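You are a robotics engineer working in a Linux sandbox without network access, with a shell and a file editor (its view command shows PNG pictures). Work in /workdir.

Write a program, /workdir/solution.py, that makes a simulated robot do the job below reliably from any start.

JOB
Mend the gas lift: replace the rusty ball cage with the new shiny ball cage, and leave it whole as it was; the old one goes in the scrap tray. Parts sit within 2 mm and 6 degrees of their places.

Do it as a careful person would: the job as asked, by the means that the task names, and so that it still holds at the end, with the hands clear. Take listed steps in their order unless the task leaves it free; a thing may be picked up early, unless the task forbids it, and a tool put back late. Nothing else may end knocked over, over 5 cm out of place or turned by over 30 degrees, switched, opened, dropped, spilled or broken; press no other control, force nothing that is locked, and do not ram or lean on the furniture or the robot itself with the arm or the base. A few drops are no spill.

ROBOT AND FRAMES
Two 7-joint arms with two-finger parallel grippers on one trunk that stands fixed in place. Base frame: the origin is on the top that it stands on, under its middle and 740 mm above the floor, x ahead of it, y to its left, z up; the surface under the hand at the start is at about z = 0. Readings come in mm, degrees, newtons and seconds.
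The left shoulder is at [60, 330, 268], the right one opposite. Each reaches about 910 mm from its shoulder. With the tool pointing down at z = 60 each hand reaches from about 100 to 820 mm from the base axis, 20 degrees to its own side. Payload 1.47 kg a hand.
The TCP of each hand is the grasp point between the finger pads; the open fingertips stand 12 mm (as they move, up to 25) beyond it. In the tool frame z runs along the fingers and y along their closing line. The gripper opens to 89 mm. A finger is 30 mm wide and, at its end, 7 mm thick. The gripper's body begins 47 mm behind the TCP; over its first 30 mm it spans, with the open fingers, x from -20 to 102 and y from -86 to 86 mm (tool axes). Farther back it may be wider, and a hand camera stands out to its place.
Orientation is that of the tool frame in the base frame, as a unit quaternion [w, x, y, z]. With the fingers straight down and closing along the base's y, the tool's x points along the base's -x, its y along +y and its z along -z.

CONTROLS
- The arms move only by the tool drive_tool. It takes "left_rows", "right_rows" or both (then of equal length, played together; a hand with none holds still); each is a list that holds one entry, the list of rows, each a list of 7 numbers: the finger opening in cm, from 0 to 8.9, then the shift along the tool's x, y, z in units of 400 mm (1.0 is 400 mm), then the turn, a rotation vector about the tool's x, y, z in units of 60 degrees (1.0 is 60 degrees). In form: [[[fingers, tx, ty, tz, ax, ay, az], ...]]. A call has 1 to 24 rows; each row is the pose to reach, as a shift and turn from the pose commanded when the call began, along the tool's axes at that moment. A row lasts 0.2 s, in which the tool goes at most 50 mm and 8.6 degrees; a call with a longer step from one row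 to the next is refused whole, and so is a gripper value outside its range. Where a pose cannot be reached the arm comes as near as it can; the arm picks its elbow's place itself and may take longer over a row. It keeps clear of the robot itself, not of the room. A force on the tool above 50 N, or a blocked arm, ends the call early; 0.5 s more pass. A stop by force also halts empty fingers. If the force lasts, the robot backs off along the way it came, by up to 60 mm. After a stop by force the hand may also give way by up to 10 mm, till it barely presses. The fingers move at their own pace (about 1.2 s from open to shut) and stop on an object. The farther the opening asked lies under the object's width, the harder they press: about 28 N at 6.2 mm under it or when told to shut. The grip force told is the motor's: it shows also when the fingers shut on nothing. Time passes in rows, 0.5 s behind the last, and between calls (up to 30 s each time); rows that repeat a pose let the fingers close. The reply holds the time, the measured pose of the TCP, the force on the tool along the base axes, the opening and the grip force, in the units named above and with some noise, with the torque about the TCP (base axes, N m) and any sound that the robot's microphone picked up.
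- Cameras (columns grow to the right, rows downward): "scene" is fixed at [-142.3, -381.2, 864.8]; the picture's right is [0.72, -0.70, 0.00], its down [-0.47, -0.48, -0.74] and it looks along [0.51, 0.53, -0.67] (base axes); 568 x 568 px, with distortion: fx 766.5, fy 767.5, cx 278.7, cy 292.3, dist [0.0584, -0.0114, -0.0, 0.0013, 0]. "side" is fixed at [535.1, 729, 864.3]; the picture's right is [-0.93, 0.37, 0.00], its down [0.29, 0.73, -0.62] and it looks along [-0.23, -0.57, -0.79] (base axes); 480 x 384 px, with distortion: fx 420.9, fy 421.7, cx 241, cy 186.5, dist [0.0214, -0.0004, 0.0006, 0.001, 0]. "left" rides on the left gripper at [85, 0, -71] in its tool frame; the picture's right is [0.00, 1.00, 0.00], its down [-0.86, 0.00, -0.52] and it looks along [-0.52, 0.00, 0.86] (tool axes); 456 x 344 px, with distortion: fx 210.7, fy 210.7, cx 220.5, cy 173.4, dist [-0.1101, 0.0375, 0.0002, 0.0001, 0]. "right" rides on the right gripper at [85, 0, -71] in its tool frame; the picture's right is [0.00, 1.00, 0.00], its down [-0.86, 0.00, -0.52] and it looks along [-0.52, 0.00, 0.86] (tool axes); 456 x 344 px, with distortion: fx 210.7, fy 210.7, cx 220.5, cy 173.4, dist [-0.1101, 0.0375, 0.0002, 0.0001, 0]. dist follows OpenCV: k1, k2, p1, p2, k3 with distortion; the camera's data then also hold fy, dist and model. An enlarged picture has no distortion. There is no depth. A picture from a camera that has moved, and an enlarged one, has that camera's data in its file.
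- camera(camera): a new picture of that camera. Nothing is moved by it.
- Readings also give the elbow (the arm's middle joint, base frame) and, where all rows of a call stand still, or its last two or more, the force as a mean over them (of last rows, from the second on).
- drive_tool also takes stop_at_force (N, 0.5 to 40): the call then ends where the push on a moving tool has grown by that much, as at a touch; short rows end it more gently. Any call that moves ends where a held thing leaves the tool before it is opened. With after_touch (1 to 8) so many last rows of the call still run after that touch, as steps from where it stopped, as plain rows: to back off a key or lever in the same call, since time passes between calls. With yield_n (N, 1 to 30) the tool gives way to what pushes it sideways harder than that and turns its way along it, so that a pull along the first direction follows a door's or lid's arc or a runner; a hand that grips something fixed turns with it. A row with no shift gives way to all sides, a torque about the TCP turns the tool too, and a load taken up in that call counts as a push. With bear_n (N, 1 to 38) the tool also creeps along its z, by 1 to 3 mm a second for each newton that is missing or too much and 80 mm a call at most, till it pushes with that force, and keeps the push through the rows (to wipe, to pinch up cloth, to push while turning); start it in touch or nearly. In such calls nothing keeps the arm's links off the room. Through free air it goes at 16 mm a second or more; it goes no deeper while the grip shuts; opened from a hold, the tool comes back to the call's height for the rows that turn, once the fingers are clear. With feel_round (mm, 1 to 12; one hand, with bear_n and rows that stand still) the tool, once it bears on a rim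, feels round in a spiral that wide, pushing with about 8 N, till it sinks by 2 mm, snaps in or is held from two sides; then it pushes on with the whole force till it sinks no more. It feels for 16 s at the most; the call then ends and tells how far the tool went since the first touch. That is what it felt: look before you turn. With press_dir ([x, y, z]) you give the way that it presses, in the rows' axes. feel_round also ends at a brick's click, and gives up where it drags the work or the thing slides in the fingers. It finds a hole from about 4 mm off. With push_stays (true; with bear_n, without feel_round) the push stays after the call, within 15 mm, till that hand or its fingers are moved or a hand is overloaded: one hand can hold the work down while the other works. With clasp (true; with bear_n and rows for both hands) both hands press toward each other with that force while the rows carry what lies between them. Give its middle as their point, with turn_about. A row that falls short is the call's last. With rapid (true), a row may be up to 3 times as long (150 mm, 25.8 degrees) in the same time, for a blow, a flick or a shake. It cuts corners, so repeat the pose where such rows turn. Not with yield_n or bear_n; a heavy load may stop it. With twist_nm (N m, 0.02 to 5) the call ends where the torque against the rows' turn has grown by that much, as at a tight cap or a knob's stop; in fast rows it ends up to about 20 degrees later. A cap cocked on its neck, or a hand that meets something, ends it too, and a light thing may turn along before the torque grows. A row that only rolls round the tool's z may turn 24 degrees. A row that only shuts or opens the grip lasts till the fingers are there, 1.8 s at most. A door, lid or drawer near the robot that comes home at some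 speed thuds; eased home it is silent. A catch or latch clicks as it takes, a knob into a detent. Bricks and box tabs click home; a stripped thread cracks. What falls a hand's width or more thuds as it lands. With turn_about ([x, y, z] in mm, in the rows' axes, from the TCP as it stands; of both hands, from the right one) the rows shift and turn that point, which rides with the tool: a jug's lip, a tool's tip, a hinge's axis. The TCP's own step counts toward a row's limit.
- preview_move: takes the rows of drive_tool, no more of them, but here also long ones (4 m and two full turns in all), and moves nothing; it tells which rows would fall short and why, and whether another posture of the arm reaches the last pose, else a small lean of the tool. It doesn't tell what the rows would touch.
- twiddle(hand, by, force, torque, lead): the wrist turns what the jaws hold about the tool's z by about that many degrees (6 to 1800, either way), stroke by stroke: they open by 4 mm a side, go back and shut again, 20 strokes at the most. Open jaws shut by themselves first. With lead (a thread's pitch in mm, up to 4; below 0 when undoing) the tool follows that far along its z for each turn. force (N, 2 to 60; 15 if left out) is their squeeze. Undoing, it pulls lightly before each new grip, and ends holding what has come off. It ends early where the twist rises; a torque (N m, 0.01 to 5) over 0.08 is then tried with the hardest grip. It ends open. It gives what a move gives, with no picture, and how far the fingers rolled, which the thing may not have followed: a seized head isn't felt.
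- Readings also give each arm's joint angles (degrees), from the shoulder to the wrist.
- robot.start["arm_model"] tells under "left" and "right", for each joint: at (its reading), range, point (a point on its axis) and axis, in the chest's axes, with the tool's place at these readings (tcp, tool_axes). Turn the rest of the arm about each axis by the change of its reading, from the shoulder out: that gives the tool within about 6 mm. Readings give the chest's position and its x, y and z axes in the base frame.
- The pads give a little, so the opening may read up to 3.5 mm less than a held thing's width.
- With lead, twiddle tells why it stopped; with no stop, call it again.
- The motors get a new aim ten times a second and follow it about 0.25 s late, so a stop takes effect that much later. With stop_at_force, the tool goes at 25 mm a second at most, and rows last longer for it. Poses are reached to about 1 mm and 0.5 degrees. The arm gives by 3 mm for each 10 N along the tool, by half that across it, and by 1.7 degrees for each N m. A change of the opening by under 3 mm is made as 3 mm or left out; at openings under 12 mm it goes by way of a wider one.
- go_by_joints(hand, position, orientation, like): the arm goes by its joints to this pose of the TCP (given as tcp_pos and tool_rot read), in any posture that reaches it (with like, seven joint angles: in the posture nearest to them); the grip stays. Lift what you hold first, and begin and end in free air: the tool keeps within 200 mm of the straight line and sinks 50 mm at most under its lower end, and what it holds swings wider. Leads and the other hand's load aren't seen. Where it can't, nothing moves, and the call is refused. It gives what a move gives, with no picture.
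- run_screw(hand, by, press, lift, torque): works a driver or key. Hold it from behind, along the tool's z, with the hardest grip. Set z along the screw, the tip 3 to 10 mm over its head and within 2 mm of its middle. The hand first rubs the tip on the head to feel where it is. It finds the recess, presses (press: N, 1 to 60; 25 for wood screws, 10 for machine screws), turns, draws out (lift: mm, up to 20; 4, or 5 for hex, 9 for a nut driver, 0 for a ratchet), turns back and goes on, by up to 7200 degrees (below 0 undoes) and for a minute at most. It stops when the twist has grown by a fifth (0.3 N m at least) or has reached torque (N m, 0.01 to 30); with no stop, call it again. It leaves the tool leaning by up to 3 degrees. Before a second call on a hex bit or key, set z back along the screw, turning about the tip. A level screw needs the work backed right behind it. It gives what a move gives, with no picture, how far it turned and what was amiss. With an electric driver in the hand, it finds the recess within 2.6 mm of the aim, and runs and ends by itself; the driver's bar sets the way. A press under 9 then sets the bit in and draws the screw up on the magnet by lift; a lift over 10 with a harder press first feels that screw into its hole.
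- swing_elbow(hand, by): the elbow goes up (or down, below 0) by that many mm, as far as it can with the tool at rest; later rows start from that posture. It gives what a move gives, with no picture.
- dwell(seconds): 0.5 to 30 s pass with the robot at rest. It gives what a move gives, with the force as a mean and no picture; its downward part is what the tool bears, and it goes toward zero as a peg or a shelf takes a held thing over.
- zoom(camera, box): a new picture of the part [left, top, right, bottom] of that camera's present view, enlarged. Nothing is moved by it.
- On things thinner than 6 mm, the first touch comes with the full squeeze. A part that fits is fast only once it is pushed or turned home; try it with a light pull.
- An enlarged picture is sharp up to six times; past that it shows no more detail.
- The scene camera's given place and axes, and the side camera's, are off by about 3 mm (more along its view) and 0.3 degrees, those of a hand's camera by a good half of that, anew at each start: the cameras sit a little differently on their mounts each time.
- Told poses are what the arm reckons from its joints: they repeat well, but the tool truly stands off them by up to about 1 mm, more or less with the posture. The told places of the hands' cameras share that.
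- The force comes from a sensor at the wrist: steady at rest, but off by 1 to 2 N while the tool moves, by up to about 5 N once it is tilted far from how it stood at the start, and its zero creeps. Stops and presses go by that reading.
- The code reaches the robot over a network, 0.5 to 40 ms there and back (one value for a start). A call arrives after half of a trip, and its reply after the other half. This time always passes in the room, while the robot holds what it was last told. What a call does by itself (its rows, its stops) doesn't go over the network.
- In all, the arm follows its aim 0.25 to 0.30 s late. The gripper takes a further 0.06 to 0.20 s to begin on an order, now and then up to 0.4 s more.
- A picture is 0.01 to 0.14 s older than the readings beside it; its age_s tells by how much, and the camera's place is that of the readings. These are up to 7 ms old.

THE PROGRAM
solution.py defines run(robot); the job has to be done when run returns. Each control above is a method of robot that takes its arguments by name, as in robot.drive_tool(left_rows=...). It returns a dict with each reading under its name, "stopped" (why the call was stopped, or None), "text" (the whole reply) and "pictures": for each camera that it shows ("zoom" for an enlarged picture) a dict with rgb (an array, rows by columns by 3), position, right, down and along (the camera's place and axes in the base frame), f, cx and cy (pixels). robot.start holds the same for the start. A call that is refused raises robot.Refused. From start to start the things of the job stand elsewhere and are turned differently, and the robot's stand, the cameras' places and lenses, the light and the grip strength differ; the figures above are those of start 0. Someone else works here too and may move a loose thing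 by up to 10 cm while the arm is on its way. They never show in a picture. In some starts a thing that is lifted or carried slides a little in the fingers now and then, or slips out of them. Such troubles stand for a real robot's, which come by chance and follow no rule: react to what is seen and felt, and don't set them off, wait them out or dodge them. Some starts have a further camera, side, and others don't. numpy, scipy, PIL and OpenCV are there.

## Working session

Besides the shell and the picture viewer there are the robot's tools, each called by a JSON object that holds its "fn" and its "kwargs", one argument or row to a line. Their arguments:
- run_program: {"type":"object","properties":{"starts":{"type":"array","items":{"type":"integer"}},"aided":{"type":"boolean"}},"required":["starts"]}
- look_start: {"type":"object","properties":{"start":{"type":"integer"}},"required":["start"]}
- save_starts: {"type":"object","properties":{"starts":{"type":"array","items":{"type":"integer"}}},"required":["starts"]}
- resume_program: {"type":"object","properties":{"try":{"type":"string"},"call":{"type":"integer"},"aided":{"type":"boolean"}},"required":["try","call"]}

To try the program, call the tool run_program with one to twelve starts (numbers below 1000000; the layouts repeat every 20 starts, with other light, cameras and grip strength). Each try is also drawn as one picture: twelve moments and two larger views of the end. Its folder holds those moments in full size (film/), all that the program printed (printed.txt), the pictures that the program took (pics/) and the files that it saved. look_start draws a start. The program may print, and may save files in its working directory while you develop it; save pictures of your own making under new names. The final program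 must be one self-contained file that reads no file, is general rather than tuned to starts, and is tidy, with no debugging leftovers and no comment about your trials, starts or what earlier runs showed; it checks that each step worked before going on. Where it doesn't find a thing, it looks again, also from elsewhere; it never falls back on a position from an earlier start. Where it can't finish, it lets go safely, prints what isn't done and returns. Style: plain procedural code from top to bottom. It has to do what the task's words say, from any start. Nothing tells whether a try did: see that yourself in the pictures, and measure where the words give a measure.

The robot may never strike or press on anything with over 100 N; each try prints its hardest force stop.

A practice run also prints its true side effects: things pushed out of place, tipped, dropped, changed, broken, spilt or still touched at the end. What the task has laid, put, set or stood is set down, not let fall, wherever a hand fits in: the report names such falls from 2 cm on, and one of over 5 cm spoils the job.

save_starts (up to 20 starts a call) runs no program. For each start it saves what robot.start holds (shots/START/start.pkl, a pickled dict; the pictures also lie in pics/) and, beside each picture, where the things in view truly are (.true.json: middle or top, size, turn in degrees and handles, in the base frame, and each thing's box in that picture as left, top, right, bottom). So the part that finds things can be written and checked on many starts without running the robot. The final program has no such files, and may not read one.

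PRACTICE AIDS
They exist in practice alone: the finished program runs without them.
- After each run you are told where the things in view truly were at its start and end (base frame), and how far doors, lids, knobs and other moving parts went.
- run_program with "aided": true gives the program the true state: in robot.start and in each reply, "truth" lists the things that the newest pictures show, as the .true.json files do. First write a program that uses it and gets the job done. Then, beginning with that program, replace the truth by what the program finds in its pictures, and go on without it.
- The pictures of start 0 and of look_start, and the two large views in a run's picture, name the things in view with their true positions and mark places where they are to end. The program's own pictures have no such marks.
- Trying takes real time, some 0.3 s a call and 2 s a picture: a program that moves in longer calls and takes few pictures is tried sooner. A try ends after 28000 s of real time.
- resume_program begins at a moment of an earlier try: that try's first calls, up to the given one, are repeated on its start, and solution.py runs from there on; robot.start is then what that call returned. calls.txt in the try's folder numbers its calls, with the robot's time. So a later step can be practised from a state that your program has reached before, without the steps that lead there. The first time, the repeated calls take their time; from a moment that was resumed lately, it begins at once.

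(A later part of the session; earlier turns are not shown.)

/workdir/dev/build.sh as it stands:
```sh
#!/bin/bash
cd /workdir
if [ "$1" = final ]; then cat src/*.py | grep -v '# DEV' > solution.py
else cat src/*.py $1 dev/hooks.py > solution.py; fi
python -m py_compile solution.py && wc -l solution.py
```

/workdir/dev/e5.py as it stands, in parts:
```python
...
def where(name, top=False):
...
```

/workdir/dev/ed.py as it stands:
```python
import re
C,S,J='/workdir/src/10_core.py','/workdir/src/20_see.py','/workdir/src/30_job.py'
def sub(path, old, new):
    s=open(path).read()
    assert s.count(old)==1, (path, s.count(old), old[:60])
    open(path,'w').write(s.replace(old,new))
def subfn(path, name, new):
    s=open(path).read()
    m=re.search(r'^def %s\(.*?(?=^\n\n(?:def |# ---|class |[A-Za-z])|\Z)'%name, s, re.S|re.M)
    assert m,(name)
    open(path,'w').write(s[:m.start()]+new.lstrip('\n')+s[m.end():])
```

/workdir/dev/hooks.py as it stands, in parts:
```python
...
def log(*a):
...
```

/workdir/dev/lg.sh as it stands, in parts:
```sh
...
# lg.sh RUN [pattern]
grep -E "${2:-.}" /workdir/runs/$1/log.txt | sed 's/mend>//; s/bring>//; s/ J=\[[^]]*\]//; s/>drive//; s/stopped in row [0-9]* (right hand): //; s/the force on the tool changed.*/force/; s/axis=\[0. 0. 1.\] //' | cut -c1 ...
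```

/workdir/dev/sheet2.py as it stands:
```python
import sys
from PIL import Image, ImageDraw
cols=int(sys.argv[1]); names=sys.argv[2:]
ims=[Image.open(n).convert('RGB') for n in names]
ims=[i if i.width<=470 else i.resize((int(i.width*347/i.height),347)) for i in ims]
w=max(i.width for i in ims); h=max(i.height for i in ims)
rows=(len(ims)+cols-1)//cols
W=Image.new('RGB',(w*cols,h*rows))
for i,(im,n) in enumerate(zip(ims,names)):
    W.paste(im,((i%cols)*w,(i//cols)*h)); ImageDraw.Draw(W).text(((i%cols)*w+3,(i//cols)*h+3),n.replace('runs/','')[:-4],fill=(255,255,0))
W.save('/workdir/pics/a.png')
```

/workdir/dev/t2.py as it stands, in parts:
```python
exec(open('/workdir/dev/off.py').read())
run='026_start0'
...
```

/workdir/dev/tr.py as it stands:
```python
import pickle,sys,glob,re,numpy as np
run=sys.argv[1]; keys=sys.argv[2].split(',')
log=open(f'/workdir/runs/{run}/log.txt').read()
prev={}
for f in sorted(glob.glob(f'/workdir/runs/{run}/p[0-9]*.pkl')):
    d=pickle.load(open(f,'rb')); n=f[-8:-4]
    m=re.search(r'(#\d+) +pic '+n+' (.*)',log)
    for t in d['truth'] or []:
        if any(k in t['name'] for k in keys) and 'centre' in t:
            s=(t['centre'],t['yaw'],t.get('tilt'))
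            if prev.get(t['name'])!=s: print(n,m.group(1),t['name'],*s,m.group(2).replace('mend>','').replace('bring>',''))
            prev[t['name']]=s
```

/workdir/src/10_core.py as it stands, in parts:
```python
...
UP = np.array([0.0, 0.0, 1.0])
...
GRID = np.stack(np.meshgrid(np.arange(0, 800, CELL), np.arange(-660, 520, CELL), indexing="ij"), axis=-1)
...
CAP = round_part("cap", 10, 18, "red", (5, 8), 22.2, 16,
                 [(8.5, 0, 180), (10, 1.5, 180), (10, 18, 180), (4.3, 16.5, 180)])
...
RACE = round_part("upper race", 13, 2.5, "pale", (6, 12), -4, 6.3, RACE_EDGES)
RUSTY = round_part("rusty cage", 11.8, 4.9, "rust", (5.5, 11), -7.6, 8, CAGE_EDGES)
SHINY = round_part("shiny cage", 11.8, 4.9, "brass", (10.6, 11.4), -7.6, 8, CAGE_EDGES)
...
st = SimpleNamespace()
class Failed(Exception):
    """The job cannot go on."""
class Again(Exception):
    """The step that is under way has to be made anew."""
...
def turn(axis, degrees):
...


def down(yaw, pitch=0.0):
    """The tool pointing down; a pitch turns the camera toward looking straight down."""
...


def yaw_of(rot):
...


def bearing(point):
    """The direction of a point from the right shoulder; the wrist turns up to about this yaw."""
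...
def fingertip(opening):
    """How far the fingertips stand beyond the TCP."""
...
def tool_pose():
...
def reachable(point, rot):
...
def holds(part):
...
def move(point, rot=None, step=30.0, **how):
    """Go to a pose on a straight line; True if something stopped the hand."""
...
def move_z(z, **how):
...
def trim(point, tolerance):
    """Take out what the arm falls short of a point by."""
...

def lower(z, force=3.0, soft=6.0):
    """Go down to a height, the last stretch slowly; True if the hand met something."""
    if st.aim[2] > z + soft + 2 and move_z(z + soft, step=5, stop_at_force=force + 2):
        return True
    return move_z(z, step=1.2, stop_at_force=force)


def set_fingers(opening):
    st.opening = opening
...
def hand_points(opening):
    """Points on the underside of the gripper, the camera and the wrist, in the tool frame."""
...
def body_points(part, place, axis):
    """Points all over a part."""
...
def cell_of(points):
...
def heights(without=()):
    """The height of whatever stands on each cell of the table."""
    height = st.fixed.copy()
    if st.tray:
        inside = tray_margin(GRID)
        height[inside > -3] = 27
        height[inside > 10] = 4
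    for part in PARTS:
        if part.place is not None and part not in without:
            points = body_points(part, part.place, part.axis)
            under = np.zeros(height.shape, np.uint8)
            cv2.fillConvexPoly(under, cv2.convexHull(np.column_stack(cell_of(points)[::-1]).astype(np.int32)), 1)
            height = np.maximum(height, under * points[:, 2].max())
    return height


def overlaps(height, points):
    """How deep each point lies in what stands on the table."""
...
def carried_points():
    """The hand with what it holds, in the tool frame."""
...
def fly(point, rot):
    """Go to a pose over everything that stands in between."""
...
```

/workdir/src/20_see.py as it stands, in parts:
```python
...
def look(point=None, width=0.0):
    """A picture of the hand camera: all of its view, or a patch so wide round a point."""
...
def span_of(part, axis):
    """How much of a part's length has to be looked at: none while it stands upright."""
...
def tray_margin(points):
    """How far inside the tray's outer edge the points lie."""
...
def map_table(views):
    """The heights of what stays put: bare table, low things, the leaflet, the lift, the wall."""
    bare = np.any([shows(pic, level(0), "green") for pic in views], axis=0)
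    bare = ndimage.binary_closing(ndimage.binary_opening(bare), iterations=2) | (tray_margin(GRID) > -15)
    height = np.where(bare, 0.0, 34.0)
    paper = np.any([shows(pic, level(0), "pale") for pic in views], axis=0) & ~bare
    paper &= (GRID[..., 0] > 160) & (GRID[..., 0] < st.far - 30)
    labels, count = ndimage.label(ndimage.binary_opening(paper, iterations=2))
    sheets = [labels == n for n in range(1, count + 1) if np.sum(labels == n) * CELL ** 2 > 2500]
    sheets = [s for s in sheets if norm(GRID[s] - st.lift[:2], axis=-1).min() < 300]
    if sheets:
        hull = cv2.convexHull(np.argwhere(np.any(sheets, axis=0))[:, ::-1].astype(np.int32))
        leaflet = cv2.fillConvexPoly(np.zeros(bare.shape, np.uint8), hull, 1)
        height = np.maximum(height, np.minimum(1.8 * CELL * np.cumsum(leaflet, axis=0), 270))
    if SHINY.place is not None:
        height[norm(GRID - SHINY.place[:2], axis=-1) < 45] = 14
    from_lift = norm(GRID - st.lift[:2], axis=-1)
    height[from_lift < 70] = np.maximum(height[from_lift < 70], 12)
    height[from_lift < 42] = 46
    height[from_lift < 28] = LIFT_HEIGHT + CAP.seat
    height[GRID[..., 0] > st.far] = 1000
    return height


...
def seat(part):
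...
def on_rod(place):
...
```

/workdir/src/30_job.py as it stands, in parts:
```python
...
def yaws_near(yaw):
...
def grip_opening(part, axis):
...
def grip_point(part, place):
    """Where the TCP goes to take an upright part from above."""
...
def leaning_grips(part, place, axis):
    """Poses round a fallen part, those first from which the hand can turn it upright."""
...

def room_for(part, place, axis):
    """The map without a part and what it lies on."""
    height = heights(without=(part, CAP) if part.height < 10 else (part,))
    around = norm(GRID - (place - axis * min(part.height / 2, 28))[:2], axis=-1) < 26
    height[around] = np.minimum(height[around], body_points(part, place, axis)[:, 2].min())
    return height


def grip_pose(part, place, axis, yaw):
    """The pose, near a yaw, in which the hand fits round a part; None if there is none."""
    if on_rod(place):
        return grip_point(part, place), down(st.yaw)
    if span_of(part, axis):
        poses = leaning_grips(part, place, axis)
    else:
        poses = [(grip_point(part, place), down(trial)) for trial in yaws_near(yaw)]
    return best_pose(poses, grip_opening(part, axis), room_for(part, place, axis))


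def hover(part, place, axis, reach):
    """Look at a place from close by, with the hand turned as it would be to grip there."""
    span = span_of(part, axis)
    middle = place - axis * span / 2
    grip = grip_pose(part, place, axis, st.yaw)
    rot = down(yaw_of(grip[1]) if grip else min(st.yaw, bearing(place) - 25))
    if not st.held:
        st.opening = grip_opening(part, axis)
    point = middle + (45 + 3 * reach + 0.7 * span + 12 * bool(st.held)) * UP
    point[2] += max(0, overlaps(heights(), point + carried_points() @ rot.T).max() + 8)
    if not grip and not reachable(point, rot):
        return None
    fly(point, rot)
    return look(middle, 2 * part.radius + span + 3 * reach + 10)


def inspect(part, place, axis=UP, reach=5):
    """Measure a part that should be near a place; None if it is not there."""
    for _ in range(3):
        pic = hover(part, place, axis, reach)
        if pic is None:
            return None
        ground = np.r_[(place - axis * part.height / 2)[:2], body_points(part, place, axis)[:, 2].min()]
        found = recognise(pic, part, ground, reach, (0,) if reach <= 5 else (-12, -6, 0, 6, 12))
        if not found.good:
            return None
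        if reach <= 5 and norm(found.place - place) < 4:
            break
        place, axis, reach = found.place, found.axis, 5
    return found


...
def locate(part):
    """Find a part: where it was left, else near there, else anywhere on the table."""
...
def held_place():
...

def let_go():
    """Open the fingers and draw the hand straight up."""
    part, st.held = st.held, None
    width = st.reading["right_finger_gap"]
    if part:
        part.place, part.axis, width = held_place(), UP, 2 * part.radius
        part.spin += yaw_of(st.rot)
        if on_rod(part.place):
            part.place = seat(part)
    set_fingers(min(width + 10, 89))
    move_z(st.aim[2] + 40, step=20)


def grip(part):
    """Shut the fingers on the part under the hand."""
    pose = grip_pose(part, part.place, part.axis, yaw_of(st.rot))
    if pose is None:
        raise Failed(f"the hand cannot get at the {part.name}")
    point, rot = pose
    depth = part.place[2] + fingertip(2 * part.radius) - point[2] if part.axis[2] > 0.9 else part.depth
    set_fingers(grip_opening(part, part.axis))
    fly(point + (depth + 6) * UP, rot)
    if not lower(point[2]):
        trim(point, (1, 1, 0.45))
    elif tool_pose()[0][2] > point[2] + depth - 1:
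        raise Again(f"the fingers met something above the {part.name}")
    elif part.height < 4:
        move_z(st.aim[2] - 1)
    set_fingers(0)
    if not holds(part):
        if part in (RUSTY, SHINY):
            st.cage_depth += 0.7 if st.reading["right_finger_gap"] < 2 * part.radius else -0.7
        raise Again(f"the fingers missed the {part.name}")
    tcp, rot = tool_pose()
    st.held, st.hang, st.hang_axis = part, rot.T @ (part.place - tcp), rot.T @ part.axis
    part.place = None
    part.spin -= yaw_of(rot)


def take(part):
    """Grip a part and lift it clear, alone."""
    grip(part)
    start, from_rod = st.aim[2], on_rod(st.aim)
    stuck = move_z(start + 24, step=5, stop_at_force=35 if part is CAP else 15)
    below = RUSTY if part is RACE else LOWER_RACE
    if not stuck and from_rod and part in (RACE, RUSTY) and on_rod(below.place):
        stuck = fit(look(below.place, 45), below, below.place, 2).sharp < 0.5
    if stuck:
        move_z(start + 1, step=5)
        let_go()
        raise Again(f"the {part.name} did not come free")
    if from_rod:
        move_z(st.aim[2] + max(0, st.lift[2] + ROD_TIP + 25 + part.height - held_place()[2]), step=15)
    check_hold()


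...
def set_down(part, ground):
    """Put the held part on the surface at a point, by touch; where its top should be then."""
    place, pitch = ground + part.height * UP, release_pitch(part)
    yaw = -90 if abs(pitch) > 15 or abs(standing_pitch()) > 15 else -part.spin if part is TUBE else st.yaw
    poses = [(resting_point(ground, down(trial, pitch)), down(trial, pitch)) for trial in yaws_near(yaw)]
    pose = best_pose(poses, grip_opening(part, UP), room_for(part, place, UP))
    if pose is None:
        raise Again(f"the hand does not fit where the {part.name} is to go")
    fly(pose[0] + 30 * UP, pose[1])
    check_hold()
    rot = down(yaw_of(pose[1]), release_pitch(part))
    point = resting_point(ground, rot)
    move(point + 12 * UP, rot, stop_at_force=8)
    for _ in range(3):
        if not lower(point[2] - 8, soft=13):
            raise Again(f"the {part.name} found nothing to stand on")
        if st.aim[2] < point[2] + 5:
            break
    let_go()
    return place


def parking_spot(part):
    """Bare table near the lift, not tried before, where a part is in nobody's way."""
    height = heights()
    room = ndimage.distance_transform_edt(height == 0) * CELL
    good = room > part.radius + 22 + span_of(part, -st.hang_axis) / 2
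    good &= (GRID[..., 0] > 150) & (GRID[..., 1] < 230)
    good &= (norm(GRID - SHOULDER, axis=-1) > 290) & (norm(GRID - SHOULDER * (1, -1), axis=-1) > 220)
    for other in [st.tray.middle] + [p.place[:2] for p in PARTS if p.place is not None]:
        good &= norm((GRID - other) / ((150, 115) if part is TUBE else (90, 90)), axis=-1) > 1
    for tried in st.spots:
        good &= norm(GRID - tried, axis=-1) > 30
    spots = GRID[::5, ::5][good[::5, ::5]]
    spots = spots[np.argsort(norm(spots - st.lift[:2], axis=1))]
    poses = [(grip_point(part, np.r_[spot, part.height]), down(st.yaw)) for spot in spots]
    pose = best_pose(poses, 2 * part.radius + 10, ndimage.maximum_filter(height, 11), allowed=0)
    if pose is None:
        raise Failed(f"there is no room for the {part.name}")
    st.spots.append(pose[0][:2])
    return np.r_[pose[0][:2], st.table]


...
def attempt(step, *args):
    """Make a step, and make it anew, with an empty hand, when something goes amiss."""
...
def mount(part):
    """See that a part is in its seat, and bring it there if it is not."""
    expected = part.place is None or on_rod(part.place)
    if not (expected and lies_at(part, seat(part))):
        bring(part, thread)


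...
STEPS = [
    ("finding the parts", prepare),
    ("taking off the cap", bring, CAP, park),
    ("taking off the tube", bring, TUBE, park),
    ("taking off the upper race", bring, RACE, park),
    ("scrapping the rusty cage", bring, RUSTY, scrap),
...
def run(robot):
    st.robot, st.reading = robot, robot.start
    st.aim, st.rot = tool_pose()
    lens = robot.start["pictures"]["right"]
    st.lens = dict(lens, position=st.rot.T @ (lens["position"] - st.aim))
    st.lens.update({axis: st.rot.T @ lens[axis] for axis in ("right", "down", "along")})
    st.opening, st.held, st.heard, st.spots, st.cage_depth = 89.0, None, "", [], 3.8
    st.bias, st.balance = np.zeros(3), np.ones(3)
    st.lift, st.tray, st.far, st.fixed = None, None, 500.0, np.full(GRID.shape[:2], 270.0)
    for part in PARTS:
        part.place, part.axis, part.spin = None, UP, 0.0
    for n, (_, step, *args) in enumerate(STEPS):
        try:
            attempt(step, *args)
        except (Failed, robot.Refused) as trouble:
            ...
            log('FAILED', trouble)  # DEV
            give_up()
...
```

```bash
cd /workdir; grep -A22 'hang cap \[-24.7' runs/027_start44/log.txt | grep -E "^#|AGAIN" | cut -c1-210 | sed -e 's/attempt>//;s/drive>drive/drive/;s/J=[^]]*\]//' | head -8; grep -A70 'INJECT drop' runs/027_start47/log.txt | grep -E "take>grip|STOP" | cut -c1-200 | sed -e 's/attempt>//;s/drive>drive/drive/;s/J=[^]]*\]//' | head -8; grep "STOP" runs/027_start47/log.txt | grep -v "as much as" | cut -c1-260;  python dev/sheet2.py 2 runs/027_start44/f055.png runs/027_start47/map.png $(ls runs/027_start47/f*.png | tail -1) $(ls runs/027_start48/f*.png | tail -1)
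```

```text
AGAIN the cap has to be stood up first
#270 [309.7] park>set_down>fly>drive r p=[259.6, -170.4, 83.3] ypr=[-74.   50.1  -0.2] F=[-1.0, 0.8, 0.0] g=0.0/23.0  STOP stopped in row 2 (right hand): the 
AGAIN the cap slipped out of the fingers
#271 [311.1] let_go>set_fingers>drive r p=[259.6, -170.4, 83.3] ypr=[-74.   50.1  -0.2] F=[-1.1, 0.8, 0.2] g=30.1/0.0  >> heard: thud
#272 [312.5] let_go>move_z>drive r p=[260.0, -170.7, 123.7] ypr=[-74.1  50.   -0.3] F=[-0.6, 1.3, 0.0] g=30.1/0.1  >> heard: thud
#274 [315.6] mount>bring>locate>inspect>hover>fly>drive r p=[260.4, -171.1, 111.6] ypr=[-7.5  0.1 -0.4] F=[0.1, 0.6, 0.1] g=30.1/0.1 
#275   pic p056 mount>bring>locate>inspect>hover
#277 [317.5] mount>bring>locate>inspect>hover>fly>drive r p=[260.3, -171.4, 141.3] ypr=[-7.6  0.   0. ] F=[-0.4, 0.5, 0.1] g=30.1/0.0 
#208 [211.0] mount>bring>take>take>grip>set_fingers>drive r p=[331.4, -121.0, 64.4] ypr=[-22.1   0.1  -0. ] F=[0.0, 0.3, -0.2] g=33.8/0.0 
#209 [211.9] mount>bring>take>take>grip>fly>drive r p=[331.2, -120.0, 36.6] ypr=[-22.1   0.2  -0. ] F=[-0.5, 0.0, 1.4] g=33.8/0.1 
#210 [212.9] mount>bring>take>take>grip>lower>move_z>drive r p=[331.3, -120.0, 36.6] ypr=[-22.1   0.2  -0. ] F=[-0.6, 0.8, 1.6] g=33.8/0.2  STOP sto
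#217 [217.1] mount>bring>take>take>grip>set_fingers>drive r p=[330.3, -121.0, 64.9] ypr=[-22.6   0.2   0.1] F=[-0.2, 0.5, -0.1] g=33.8/0.1 
#218 [218.1] mount>bring>take>take>grip>fly>drive r p=[330.9, -120.9, 36.8] ypr=[-22.7   0.2   0.1] F=[0.0, 0.8, 1.1] g=33.8/0.5 
#219 [219.0] mount>bring>take>take>grip>lower>move_z>drive r p=[330.0, -121.0, 36.7] ypr=[-22.6   0.3   0.2] F=[-0.2, 0.0, 0.1] g=33.8/0.0  STOP sto
#226 [223.4] mount>bring>take>take>grip>set_fingers>drive r p=[331.4, -119.9, 64.5] ypr=[-22.6  -0.2  -0.2] F=[-0.1, 0.3, 0.0] g=33.8/0.0 
#227 [224.4] mount>bring>take>take>grip>fly>drive r p=[332.7, -119.1, 36.6] ypr=[-22.6  -0.3   0.1] F=[0.4, 0.9, 2.0] g=34.6/0.8 
#255 [244.8] attempt>mount>bring>take>take>grip>fly>drive>drive r p=[329.4, -120.9, 36.9] ypr=[-7.5  0.1 -0.4] F=[0.3, 0.4, 0.7] g=33.8/0.4 J=[  22    0   16  155    0   26 -134] STOP stopped in row 2 (right hand): the force on the tool passed its limit at 50 
```

View /workdir/pics/a.png

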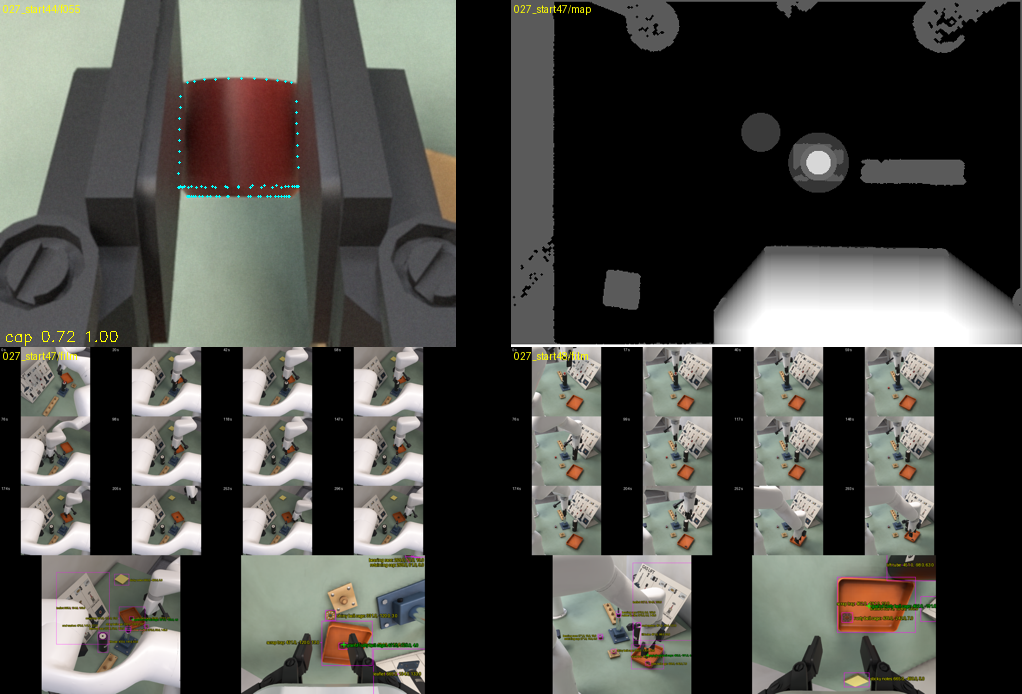

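```bash
cd /workdir; python - <<'EOF'
import sys; sys.path.insert(0,'/workdir/dev')
from ed import *
subfn(C,'lower','''
def lower(z, force=3.0, soft=6.0):
    """Go down to a height, the last stretch slowly; True if the hand met something."""
    for _ in range(2):
        if st.aim[2] < z + soft + 2 or not move_z(z + soft, step=5, stop_at_force=force + 2):
            return move_z(z, step=1.2, stop_at_force=force)
    return True
''')
sub(C,'''        height[inside > -3] = 27
        height[inside > 10] = 4
''','''        height[inside > -2] = 27
        height[inside > 6] = 4
''')
subfn(C,'best_pose','''
def best_pose(poses, opening, height):
    """Of poses in order of preference, the first within reach where the hand has room."""
    points = hand_points(opening)
    height = np.where(height > 5, ndimage.maximum_filter(height, 3), -10.0)
    free = [(point, rot) for point, rot in poses
            if -179 < yaw_of(rot) < bearing(point) - 8 and overlaps(height, point + points @ rot.T).max() < 3]
    return next((pose for pose in free[::len(free) // 200 + 1][:60] if reachable(*pose)), None)
''')
sub(C,'height = np.where(height > 5, ndimage.maximum_filter(height, 3), -10.0)','height = ndimage.maximum_filter(np.where(height > 5, height, -10.0), 3)')
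sub(C,'free[::len(free) // 200 + 1][:60]','free[:60]')
sub(S,'''        height[norm(GRID - SHINY.place[:2], axis=-1) < 45] = 14
    from_lift = norm(GRID - st.lift[:2], axis=-1)
    height[from_lift < 70] = np.maximum(height[from_lift < 70], 12)
''','''        height[~bare & (norm(GRID - SHINY.place[:2], axis=-1) < 48)] = 14
    from_lift = norm(GRID - st.lift[:2], axis=-1)
''')
sub(S,'''iterations=2) | (tray_margin(GRID) > -15)''','''iterations=2) | (tray_margin(GRID) > -12)''')
subfn(J,'room_for','''
def room_for(part, place, axis):
    """The map without a part, and with what it lies on no higher than its underside."""
    height = heights(without=(part, CAP) if part.height < 10 else (part,))
    body = body_points(part, place, axis)
    middle, bottom = body.mean(0), body[:, 2].min()
    if height[cell_of(middle)] > bottom + 4:
        under = (norm(GRID - middle[:2], axis=-1) < 45) & (height == height[cell_of(middle)])
        height[under] = bottom
    return height
''')
subfn(J,'grip_pose','''
def grip_pose(part, place, axis, yaw):
    """The pose, near a yaw, in which the hand fits round a part; None if there is none."""
    if on_rod(place):
        return grip_point(part, place), down(st.yaw)
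    if span_of(part, axis):
        poses = leaning_grips(part, place, axis)
    else:
        poses = [(grip_point(part, place) + aside * down(trial)[:, 0], down(trial))
                 for aside in (0, 8, -8) for trial in yaws_near(yaw)]
    return best_pose(poses, grip_opening(part, axis), room_for(part, place, axis))
''')
subfn(J,'hover','''
def hover(part, place, axis, reach):
    """Look at a place from close by, with the hand turned as it would be to grip there."""
    span = span_of(part, axis)
    middle = place - axis * span / 2
    if not st.held:
        st.opening = grip_opening(part, axis)
    grip = grip_pose(part, place, axis, st.yaw)
    turns = [down(yaw_of(grip[1]))] if grip else [down(yaw) for yaw in yaws_near(st.yaw)]
    point = middle + (45 + 3 * reach + 0.7 * span + 12 * bool(st.held)) * UP
    height, points = ndimage.maximum_filter(heights(), 3), carried_points()
    poses = [(point + max(0, overlaps(height, point + points @ rot.T).max() + 8) * UP, rot) for rot in turns]
    pose = poses[0] if grip else best_pose(sorted(poses, key=lambda one: one[0][2]), st.opening, height)
    if pose is None:
        return None
    fly(*pose)
    return look(middle, 2 * part.radius + span + 3 * reach + 10)
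''')
subfn(J,'let_go','''
def let_go():
    """Open the fingers and draw the hand straight up."""
    part, width = st.held, st.reading["right_finger_gap"]
    if part:
        part.fell, place = not holds(part), held_place()
        part.place = seat(part) if on_rod(place) else None if part.fell else place
        part.axis, part.spin = UP, part.spin + yaw_of(st.rot)
    st.held = None
    set_fingers(min(width + 10, 89))
    move_z(st.aim[2] + 40, step=20)


def drag_clear(part):
    """Draw a part out of a tight place with the tips of the shut fingers."""
    body, height = body_points(part, part.place, part.axis), room_for(part, part.place, part.axis)
    top = np.r_[body.mean(0)[:2], body[:, 2].max()]
    away = top[:2] - GRID
    distance = norm(away, axis=-1)
    crowd = np.clip(height - body[:, 2].min() - 3, 0, 100) * (distance < 130) / (distance + 15) ** 4
    way = np.r_[np.tensordot(crowd, away, 2) + 1e-6 * ((350, -50) - top[:2]), 0]
    way /= norm(way)
    poses = [(top + shift * way - down(yaw, pitch) @ (-15 * np.sign(pitch), 0, fingertip(0)), down(yaw, pitch))
             for pitch in (0, 25, -25, 45) for shift in (0, 7) for yaw in yaws_near(st.yaw)]
    pose = best_pose(poses, 0, height)
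    if pose is None:
        raise Failed(f"the hand cannot get at the {part.name}")
    point, rot = pose
    st.opening = 0
    fly(point + 35 * UP, rot)
    if lower(point[2] - 8, soft=12) and st.aim[2] < point[2] + 6:
        move_z(st.aim[2] - 1.2)
        move(st.aim + 30 * way, step=5, stop_at_force=14)
        part.place = part.place + (st.aim - point) * (1, 1, 0)
    move_z(st.aim[2] + 30)
''')
subfn(J,'grip','''
def grip(part):
    """Shut the fingers on the part under the hand."""
    pose = grip_pose(part, part.place, part.axis, yaw_of(st.rot))
    if pose is None:
        drag_clear(part)
        raise Again(f"the {part.name} lay in a tight place")
    point, rot = pose
    depth = part.place[2] + fingertip(2 * part.radius) - point[2] if part.axis[2] > 0.9 else 2 * part.radius
    set_fingers(grip_opening(part, part.axis))
    fly(point + (depth + 6 if on_rod(point) else max(depth + 6, 32)) * UP, rot)
    if not lower(point[2]):
        trim(point, (1, 1, 0.45))
    elif tool_pose()[0][2] > point[2] + (depth - 1 if part.height < 10 else 5):
        move_z(st.aim[2] + 30)
        if not on_rod(point):
            drag_clear(part)
        raise Again(f"the fingers met something above the {part.name}")
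    elif part.height < 4:
        move_z(st.aim[2] - 1)
    set_fingers(0)
    if not holds(part):
        if part in (RUSTY, SHINY) and on_rod(point):
            st.cage_depth += 0.7 if st.reading["right_finger_gap"] < 2 * part.radius else -0.7
        raise Again(f"the fingers missed the {part.name}")
    tcp, rot = tool_pose()
    st.held, st.hang, st.hang_axis = part, rot.T @ (part.place - tcp), rot.T @ part.axis
    part.place = None
    part.spin -= yaw_of(rot)
''')
sub(J,'''ndimage.maximum_filter(height, 11), allowed=0)''','''ndimage.maximum_filter(height, 9))''')
sub(J,'''    expected = part.place is None or on_rod(part.place)
''','''    expected = not part.fell and (part.place is None or on_rod(part.place))
''')
sub(J,'''part.place, part.axis, part.spin = None, UP, 0.0''','''part.place, part.axis, part.spin, part.fell = None, UP, 0.0, False''')
sub(J,'''    if not stuck and from_rod and part in (RACE, RUSTY) and on_rod(below.place):''','''    if not stuck and from_rod and part in (RACE, RUSTY) and below.place is not None and on_rod(below.place):''')
sub(J,'''    for _ in range(3):
        if not lower(point[2] - 8, soft=13):
            raise Again(f"the {part.name} found nothing to stand on")
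        if st.aim[2] < point[2] + 5:
            break
''','''    if not lower(point[2] - 8, soft=13):
        raise Again(f"the {part.name} found nothing to stand on")
''')
EOF
cat > dev/x3.py <<'EOF'

# experiment: put the shiny cage in tight places and fetch it again
def _drop_at(kind, rng):
    def put(part):
        if kind == 'corner':
            loc = np.array([56, 41]) * rng.choice([-1, 1], 2); z = 60
        if kind == 'wall':
            loc = np.array([56, rng.uniform(-20, 20)]) * rng.choice([-1, 1], 2); z = 60
        if kind in ('corner', 'wall'):
            xy = st.tray.middle + turn('z', st.tray.yaw)[:2, :2] @ loc
        if kind == 'block':
            a = rng.integers(4) * np.pi / 2; xy = st.block[:2] + 42 * np.array([np.cos(a), np.sin(a)]); z = 45
        if kind == 'lift':
            a = rng.uniform(0, 6.28); xy = st.lift[:2] + rng.uniform(42, 75) * np.array([np.cos(a), np.sin(a)]); z = 205
        fly(np.r_[xy, z] - down(st.yaw) @ st.hang, down(st.yaw))
        log('INJECT drop', kind, xy)
        st.held = None; set_fingers(2 * part.radius + 6); move_z(st.aim[2] + 30); part.place = None
    return put
def _exp():
    rng = np.random.default_rng(int(st.robot.start['pictures']['right']['rgb'].sum()))
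    st.block = SHINY.place.copy()
    for kind in ('corner', 'block', 'wall', 'lift', 'lift'):
        def go():
            locate(SHINY); take(SHINY); _drop_at(kind, rng)(SHINY)
        attempt(go)
        print('--', kind)
        attempt(bring, SHINY, park)
        st.spots.clear()
STEPS[1:] = [('exp', _exp)]
EOF
dev/build.sh dev/x3.py
```

```text
1178 solution.py
```

{"fn": "run_program", "kwargs": {
  "starts": [49,50,51,52],
  "aided": true
}}

```text
start 49: the program ran to its end; ended at 81 s after 96 calls; force stops 0; side effects: none; picture: runs/028_start49/film.png
truly, at the start (base frame, mm): shiny ball cage middle [305.0, -130.0, 25.0], turned -90.0 degrees; lift tube middle [375.0, 0.0, 107.0], turned -90.0 degrees; end washer middle [375.0, 0.0, 171.0], turned -90.0 degrees; retaining cap middle [375.0, 0.0, 183.0], turned -90.0 degrees; scrap tray top [180.0, -41.0, 4.0], turned -23.0 degrees; leaflet middle [566.0, 82.0, 133.0], turned -95.0 degrees
truly, at the end (base frame, mm): shiny ball cage middle [125.0, -69.0, 7.0], turned 68.0 degrees; lift tube middle [375.0, 0.0, 107.0], turned -90.0 degrees; end washer middle [375.0, 0.0, 171.0], turned -90.0 degrees; retaining cap middle [375.0, 0.0, 183.0], turned -90.0 degrees; scrap tray top [180.0, -41.0, 4.0], turned -23.0 degrees; leaflet middle [566.0, 82.0, 133.0], turned -95.0 degrees; scrap tray middle [180.0, -41.0, 13.0], turned -23.0 degrees
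-- corner
Stopped: the shiny cage was not found within reach. Not done: exp.

start 50: the program ran to its end; ended at 73 s after 87 calls; force stops 0; side effects: none; picture: runs/028_start50/film.png
truly, at the start (base frame, mm): shiny ball cage middle [205.0, 70.0, 25.0], turned -90.0 degrees; lift tube middle [275.0, 200.0, 107.0], turned -90.0 degrees; end washer middle [275.0, 200.0, 171.0], turned -90.0 degrees; retaining cap middle [275.0, 200.0, 183.0], turned -90.0 degrees; scrap tray top [175.0, -66.0, 4.0], turned -118.0 degrees; leaflet middle [535.0, 210.0, 133.0], turned -81.0 degrees
truly, at the end (base frame, mm): shiny ball cage middle [206.0, -125.0, 16.0], turned -113.0 degrees; lift tube middle [275.0, 200.0, 107.0], turned -90.0 degrees; end washer middle [275.0, 200.0, 171.0], turned -90.0 degrees; retaining cap middle [275.0, 200.0, 183.0], turned -90.0 degrees; scrap tray top [175.0, -66.0, 4.0], turned -118.0 degrees
-- corner
Stopped: the shiny cage was not found within reach. Not done: exp.

start 51: the program ran to its end; ended at 78 s after 90 calls; force stops 0; side effects: none; picture: runs/028_start51/film.png
truly, at the start (base frame, mm): shiny ball cage middle [255.0, -30.0, 25.0], turned -90.0 degrees; lift tube middle [325.0, 100.0, 107.0], turned -90.0 degrees; end washer middle [325.0, 100.0, 171.0], turned -90.0 degrees; retaining cap middle [325.0, 100.0, 183.0], turned -90.0 degrees; scrap tray top [300.0, -143.0, 4.0], turned -94.0 degrees; scrap tray middle [300.0, -143.0, 13.0], turned -94.0 degrees; leaflet middle [610.0, 30.0, 133.0], turned -93.0 degrees
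truly, at the end (base frame, mm): shiny ball cage middle [245.0, -179.0, 16.0], turned 136.0 degrees; lift tube middle [325.0, 100.0, 107.0], turned -90.0 degrees; end washer middle [325.0, 100.0, 171.0], turned -90.0 degrees; retaining cap middle [325.0, 100.0, 183.0], turned -90.0 degrees; scrap tray top [300.0, -143.0, 4.0], turned -94.0 degrees
-- corner
Stopped: the shiny cage was not found within reach. Not done: exp.

start 52: the program ran to its end; ended at 184 s after 203 calls; force stops 0; side effects: none; picture: runs/028_start52/film.png
truly, at the start (base frame, mm): shiny ball cage middle [305.0, -30.0, 25.0], turned -90.0 degrees; lift tube middle [375.0, 100.0, 107.0], turned -90.0 degrees; end washer middle [375.0, 100.0, 171.0], turned -90.0 degrees; retaining cap middle [375.0, 100.0, 183.0], turned -90.0 degrees; scrap tray top [300.0, -146.0, 4.0], turned -60.0 degrees
truly, at the end (base frame, mm): shiny ball cage middle [347.0, -27.0, 3.0], turned 20.0 degrees; lift tube middle [375.0, 100.0, 107.0], turned -90.0 degrees; end washer middle [375.0, 100.0, 171.0], turned -90.0 degrees; retaining cap middle [375.0, 100.0, 183.0], turned -90.0 degrees; scrap tray top [300.0, -146.0, 4.0], turned -60.0 degrees; scrap tray middle [300.0, -146.0, 13.0], turned -60.0 degrees; leaflet middle [626.0, 118.0, 133.0], turned -79.0 degrees
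-- corner
-- block
Stopped: the shiny cage was not found within reach. Not done: exp.
```

```bash
cd /workdir; for s in 49 52; do echo == $s; tac runs/028_start$s/log.txt | sed '/INJECT/q' | tac | grep -E "FIT|INJ|preview" | cut -c1-125 | awk '/preview/{n++; if(n>3) next} {print}' | head -24; done; python dev/tr.py 028_start52 shiny | tail -5
```

```text
== 49
INJECT drop corner [127.36 -78.74]
   FIT p010 shiny cage guess=[ 58.   424.     4.64] got=[ 80.75 388.87  34.38] axis=[0. 0. 1.] sharp=0.07 col=0.00
   FIT p011 shiny cage guess=[400.   -50.     4.64] got=[397.75 -51.24  44.52] axis=[0. 0. 1.] sharp=0.45 col=0.00
   FIT p012 shiny cage guess=[ 374.   -174.      4.64] got=[ 366.16 -165.48   20.96] axis=[0. 0. 1.] sharp=0.22 col=0.00
   FIT p013 shiny cage guess=[ 738.   -194.      4.64] got=[ 693.2  -200.15   35.23] axis=[0. 0. 1.] sharp=0.07 col=0.00
   FIT p014 shiny cage guess=[14.   52.    4.64] got=[34.27 40.   32.74] axis=[0. 0. 1.] sharp=0.34 col=0.00
   FIT p015 shiny cage guess=[ 746.   -578.      4.64] got=[ 738.3  -589.94    4.18] axis=[0. 0. 1.] sharp=0.12 col=0.00
   FIT p017 shiny cage guess=[ 18.   -54.     4.64] got=[ 30.23 -45.48  20.31] axis=[0. 0. 1.] sharp=0.30 col=0.00
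   FIT p018 shiny cage guess=[394.    56.     4.64] got=[392.68  64.77   6.04] axis=[0. 0. 1.] sharp=0.22 col=0.00
   FIT p019 shiny cage guess=[ 86.   336.     4.64] got=[103.71 329.42  18.38] axis=[0. 0. 1.] sharp=0.26 col=0.00
   FIT p020 shiny cage guess=[668.   452.     4.64] got=[654.68 463.17   4.95] axis=[0. 0. 1.] sharp=0.21 col=0.00
   FIT p021 shiny cage guess=[ 746.   -350.      4.64] got=[ 737.74 -358.82    5.16] axis=[0. 0. 1.] sharp=0.08 col=0.00
   FIT p022 shiny cage guess=[ 498.   -132.      4.64] got=[469.21 -96.18  47.75] axis=[0. 0. 1.] sharp=0.16 col=0.00
   FIT p024 shiny cage guess=[400.    50.     4.64] got=[414.18  20.26  49.05] axis=[0. 0. 1.] sharp=0.57 col=0.00
   FIT p025 shiny cage guess=[404.   -46.     4.64] got=[414.46 -67.21  50.5 ] axis=[0. 0. 1.] sharp=0.67 col=0.00
   FIT p026 shiny cage guess=[ 564.   -398.      4.64] got=[ 553.88 -384.83   38.76] axis=[0. 0. 1.] sharp=0.33 col=0.00
   FIT p027 shiny cage guess=[ 620.   -256.      4.64] got=[ 612.09 -258.68    5.65] axis=[0. 0. 1.] sharp=0.26 col=0.00
   FIT p028 shiny cage guess=[ 614.   -462.      4.64] got=[ 601.82 -474.5     5.72] axis=[0. 0. 1.] sharp=0.13 col=0.00
   FIT p029 shiny cage guess=[314.   198.     4.64] got=[320.17 186.68   3.53] axis=[0. 0. 1.] sharp=0.15 col=0.00
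   FIT p030 shiny cage guess=[414.46 -67.21  50.5 ] got=[401.58 -55.21  46.69] axis=[0. 0. 1.] sharp=0.26 col=0.00
   FIT p031 shiny cage guess=[414.18  20.26  49.05] got=[419.47   7.74  54.43] axis=[0. 0. 1.] sharp=0.17 col=0.00
#78   preview right hand would fall short: row 1, 2 (row 1: the arm is stretched; short by 8.0 mm and 1.0 degrees; no clear p
#79   preview right hand would fall short: row 1, 2 (row 1: the arm is stretched; short by 35.0 mm and 5.0 degrees; no clear 
   FIT p033 shiny cage guess=[404.   -46.     4.64] got=[405.59 -77.16  48.66] axis=[0. 0. 1.] sharp=0.56 col=0.00
== 52
INJECT drop block [347.46 -27.99]
   FIT p044 shiny cage guess=[14.   42.    4.24] got=[33.91 37.38 34.53] axis=[0. 0. 1.] sharp=0.35 col=0.00
   FIT p045 shiny cage guess=[340.   146.     4.24] got=[335.15 125.35  49.92] axis=[0. 0. 1.] sharp=0.60 col=0.00
   FIT p046 shiny cage guess=[ 54.   426.     4.24] got=[ 73.86 401.3   21.06] axis=[0. 0. 1.] sharp=0.07 col=0.00
   FIT p047 shiny cage guess=[  58.   -404.      4.24] got=[  88.77 -371.19   33.96] axis=[0. 0. 1.] sharp=0.09 col=0.00
   FIT p048 shiny cage guess=[344.   -28.     4.24] got=[348.43 -26.69  -4.14] axis=[0. 0. 1.] sharp=0.77 col=0.67
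   FIT p049 shiny cage guess=[  60.   -324.      4.24] got=[  57.72 -295.77   36.82] axis=[0. 0. 1.] sharp=0.14 col=0.00
   FIT p050 shiny cage guess=[348.43 -26.69  -4.14] got=[345.55 -26.08   4.49] axis=[0. 0. 1.] sharp=1.00 col=0.00
   FIT p051 shiny cage guess=[335.15 125.35  49.92] got=[322.63 141.01  60.55] axis=[0. 0. 1.] sharp=0.22 col=0.00
   FIT p053 shiny cage guess=[344.   -28.     4.24] got=[346.93 -27.68   4.86] axis=[0. 0. 1.] sharp=1.00 col=0.99
   FIT p054 shiny cage guess=[ 14.   -54.     4.24] got=[ 25.13 -59.81   1.16] axis=[0. 0. 1.] sharp=0.14 col=0.00
   FIT p055 shiny cage guess=[340.   146.     4.24] got=[335.14 144.7   51.9 ] axis=[0. 0. 1.] sharp=0.63 col=0.00
   FIT p056 shiny cage guess=[ 380.   -176.      4.24] got=[ 383.15 -177.57  -10.38] axis=[0. 0. 1.] sharp=0.35 col=0.00
   FIT p057 shiny cage guess=[ 272.   -238.      4.24] got=[ 273.62 -216.33   19.11] axis=[0. 0. 1.] sharp=0.30 col=0.00
   FIT p058 shiny cage guess=[682.   504.     4.24] got=[692.95 506.52   3.04] axis=[0. 0. 1.] sharp=0.10 col=0.00
   FIT p059 shiny cage guess=[346.93 -27.68   4.86] got=[345.36 -26.11   4.91] axis=[0. 0. 1.] sharp=1.00 col=0.00
   FIT p060 shiny cage guess=[335.14 144.7   51.9 ] got=[328.   151.6   46.11] axis=[0. 0. 1.] sharp=0.65 col=0.00
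   FIT p062 shiny cage guess=[344.   -28.     4.24] got=[346.44 -28.09   3.44] axis=[0. 0. 1.] sharp=0.99 col=0.00
   FIT p063 shiny cage guess=[ 546.   -400.      4.24] got=[ 544.08 -390.06   21.5 ] axis=[0. 0. 1.] sharp=0.30 col=0.00
   FIT p064 shiny cage guess=[ 610.   -240.      4.24] got=[ 605.88 -245.12    4.72] axis=[0. 0. 1.] sharp=0.30 col=0.00
   FIT p065 shiny cage guess=[ 782.   -208.      4.24] got=[ 793.68 -195.46    3.94] axis=[0. 0. 1.] sharp=0.26 col=0.00
   FIT p066 shiny cage guess=[356.   284.     4.24] got=[353.34 287.42   6.33] axis=[0. 0. 1.] sharp=0.21 col=0.00
   FIT p067 shiny cage guess=[ 742.   -498.      4.24] got=[ 757.28 -493.16   -2.45] axis=[0. 0. 1.] sharp=0.23 col=0.00
   FIT p068 shiny cage guess=[346.44 -28.09   3.44] got=[345.41 -26.37   4.83] axis=[0. 0. 1.] sharp=1.00 col=0.00
p038 #105 shiny ball cage [451.0, -118.0, 27.0] 22.0 0 attempt>attempt>take>check_hold
p039 #110 shiny ball cage [449.0, 30.0, 34.0] 22.0 0 attempt>attempt>park>set_down>check_hold
p040 #118 shiny ball cage [449.0, 29.0, 3.0] 22.0 0 attempt>attempt>lies_at>inspect>hover
p042 #129 shiny ball cage [448.0, 30.0, 27.0] 22.0 0 attempt>attempt>go>take>check_hold
p043 #137 shiny ball cage [347.0, -27.0, 3.0] 20.0 0 attempt>attempt>locate>search>surveys
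```

```bash
cd /workdir; python dev/sheet2.py 3 runs/028_start52/{f050,f053,f062}.png runs/028_start49/p009.png runs/028_start51/p009.png runs/028_start52/p043.png; tac runs/028_start52/log.txt | sed -n '/INJECT drop block/,/INJECT drop corner/p' | tac | grep -E "shiny.*sharp=(0.[789]|1)|AGAIN|drag" | cut -c1-160 | head -20
```

```text
   FIT p022 shiny cage guess=[ 400.   -170.      4.24] got=[ 400.92 -169.3     3.97] axis=[0. 0. 1.] sharp=0.95 col=0.87
   FIT p026 shiny cage guess=[ 400.92 -169.3     3.97] got=[ 400.67 -168.85    3.99] axis=[0. 0. 1.] sharp=0.93 col=0.92
   FIT p030 shiny cage guess=[ 448.   -120.      4.24] got=[ 450.15 -117.74    0.38] axis=[0. 0. 1.] sharp=1.00 col=1.00
   FIT p036 shiny cage guess=[ 450.15 -117.74    0.38] got=[ 450.94 -118.56    3.84] axis=[0. 0. 1.] sharp=1.00 col=0.99
   FIT p037 shiny cage guess=[ 450.94 -118.56    3.84] got=[ 450.72 -118.38    4.3 ] axis=[0. 0. 1.] sharp=1.00 col=1.00
   FIT p038 shiny cage guess=[ 450.82 -118.58   28.3 ] got=[ 451.35 -118.16   27.37] axis=[-0.02  0.    1.  ] sharp=1.00 col=0.99
   FIT p039 shiny cage guess=[449.75  29.74  34.57] got=[449.86  30.16  34.52] axis=[-0.02  0.    1.  ] sharp=0.99 col=1.00
   FIT p040 shiny cage guess=[450.    30.     4.24] got=[449.06  29.39   4.18] axis=[0. 0. 1.] sharp=1.00 col=0.99
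   FIT p041 shiny cage guess=[449.06  29.39   4.18] got=[448.98  29.11   4.33] axis=[0. 0. 1.] sharp=1.00 col=1.00
   FIT p042 shiny cage guess=[448.28  29.41  28.13] got=[448.97  29.48  27.06] axis=[-0.02  0.    1.  ] sharp=0.99 col=1.00
```

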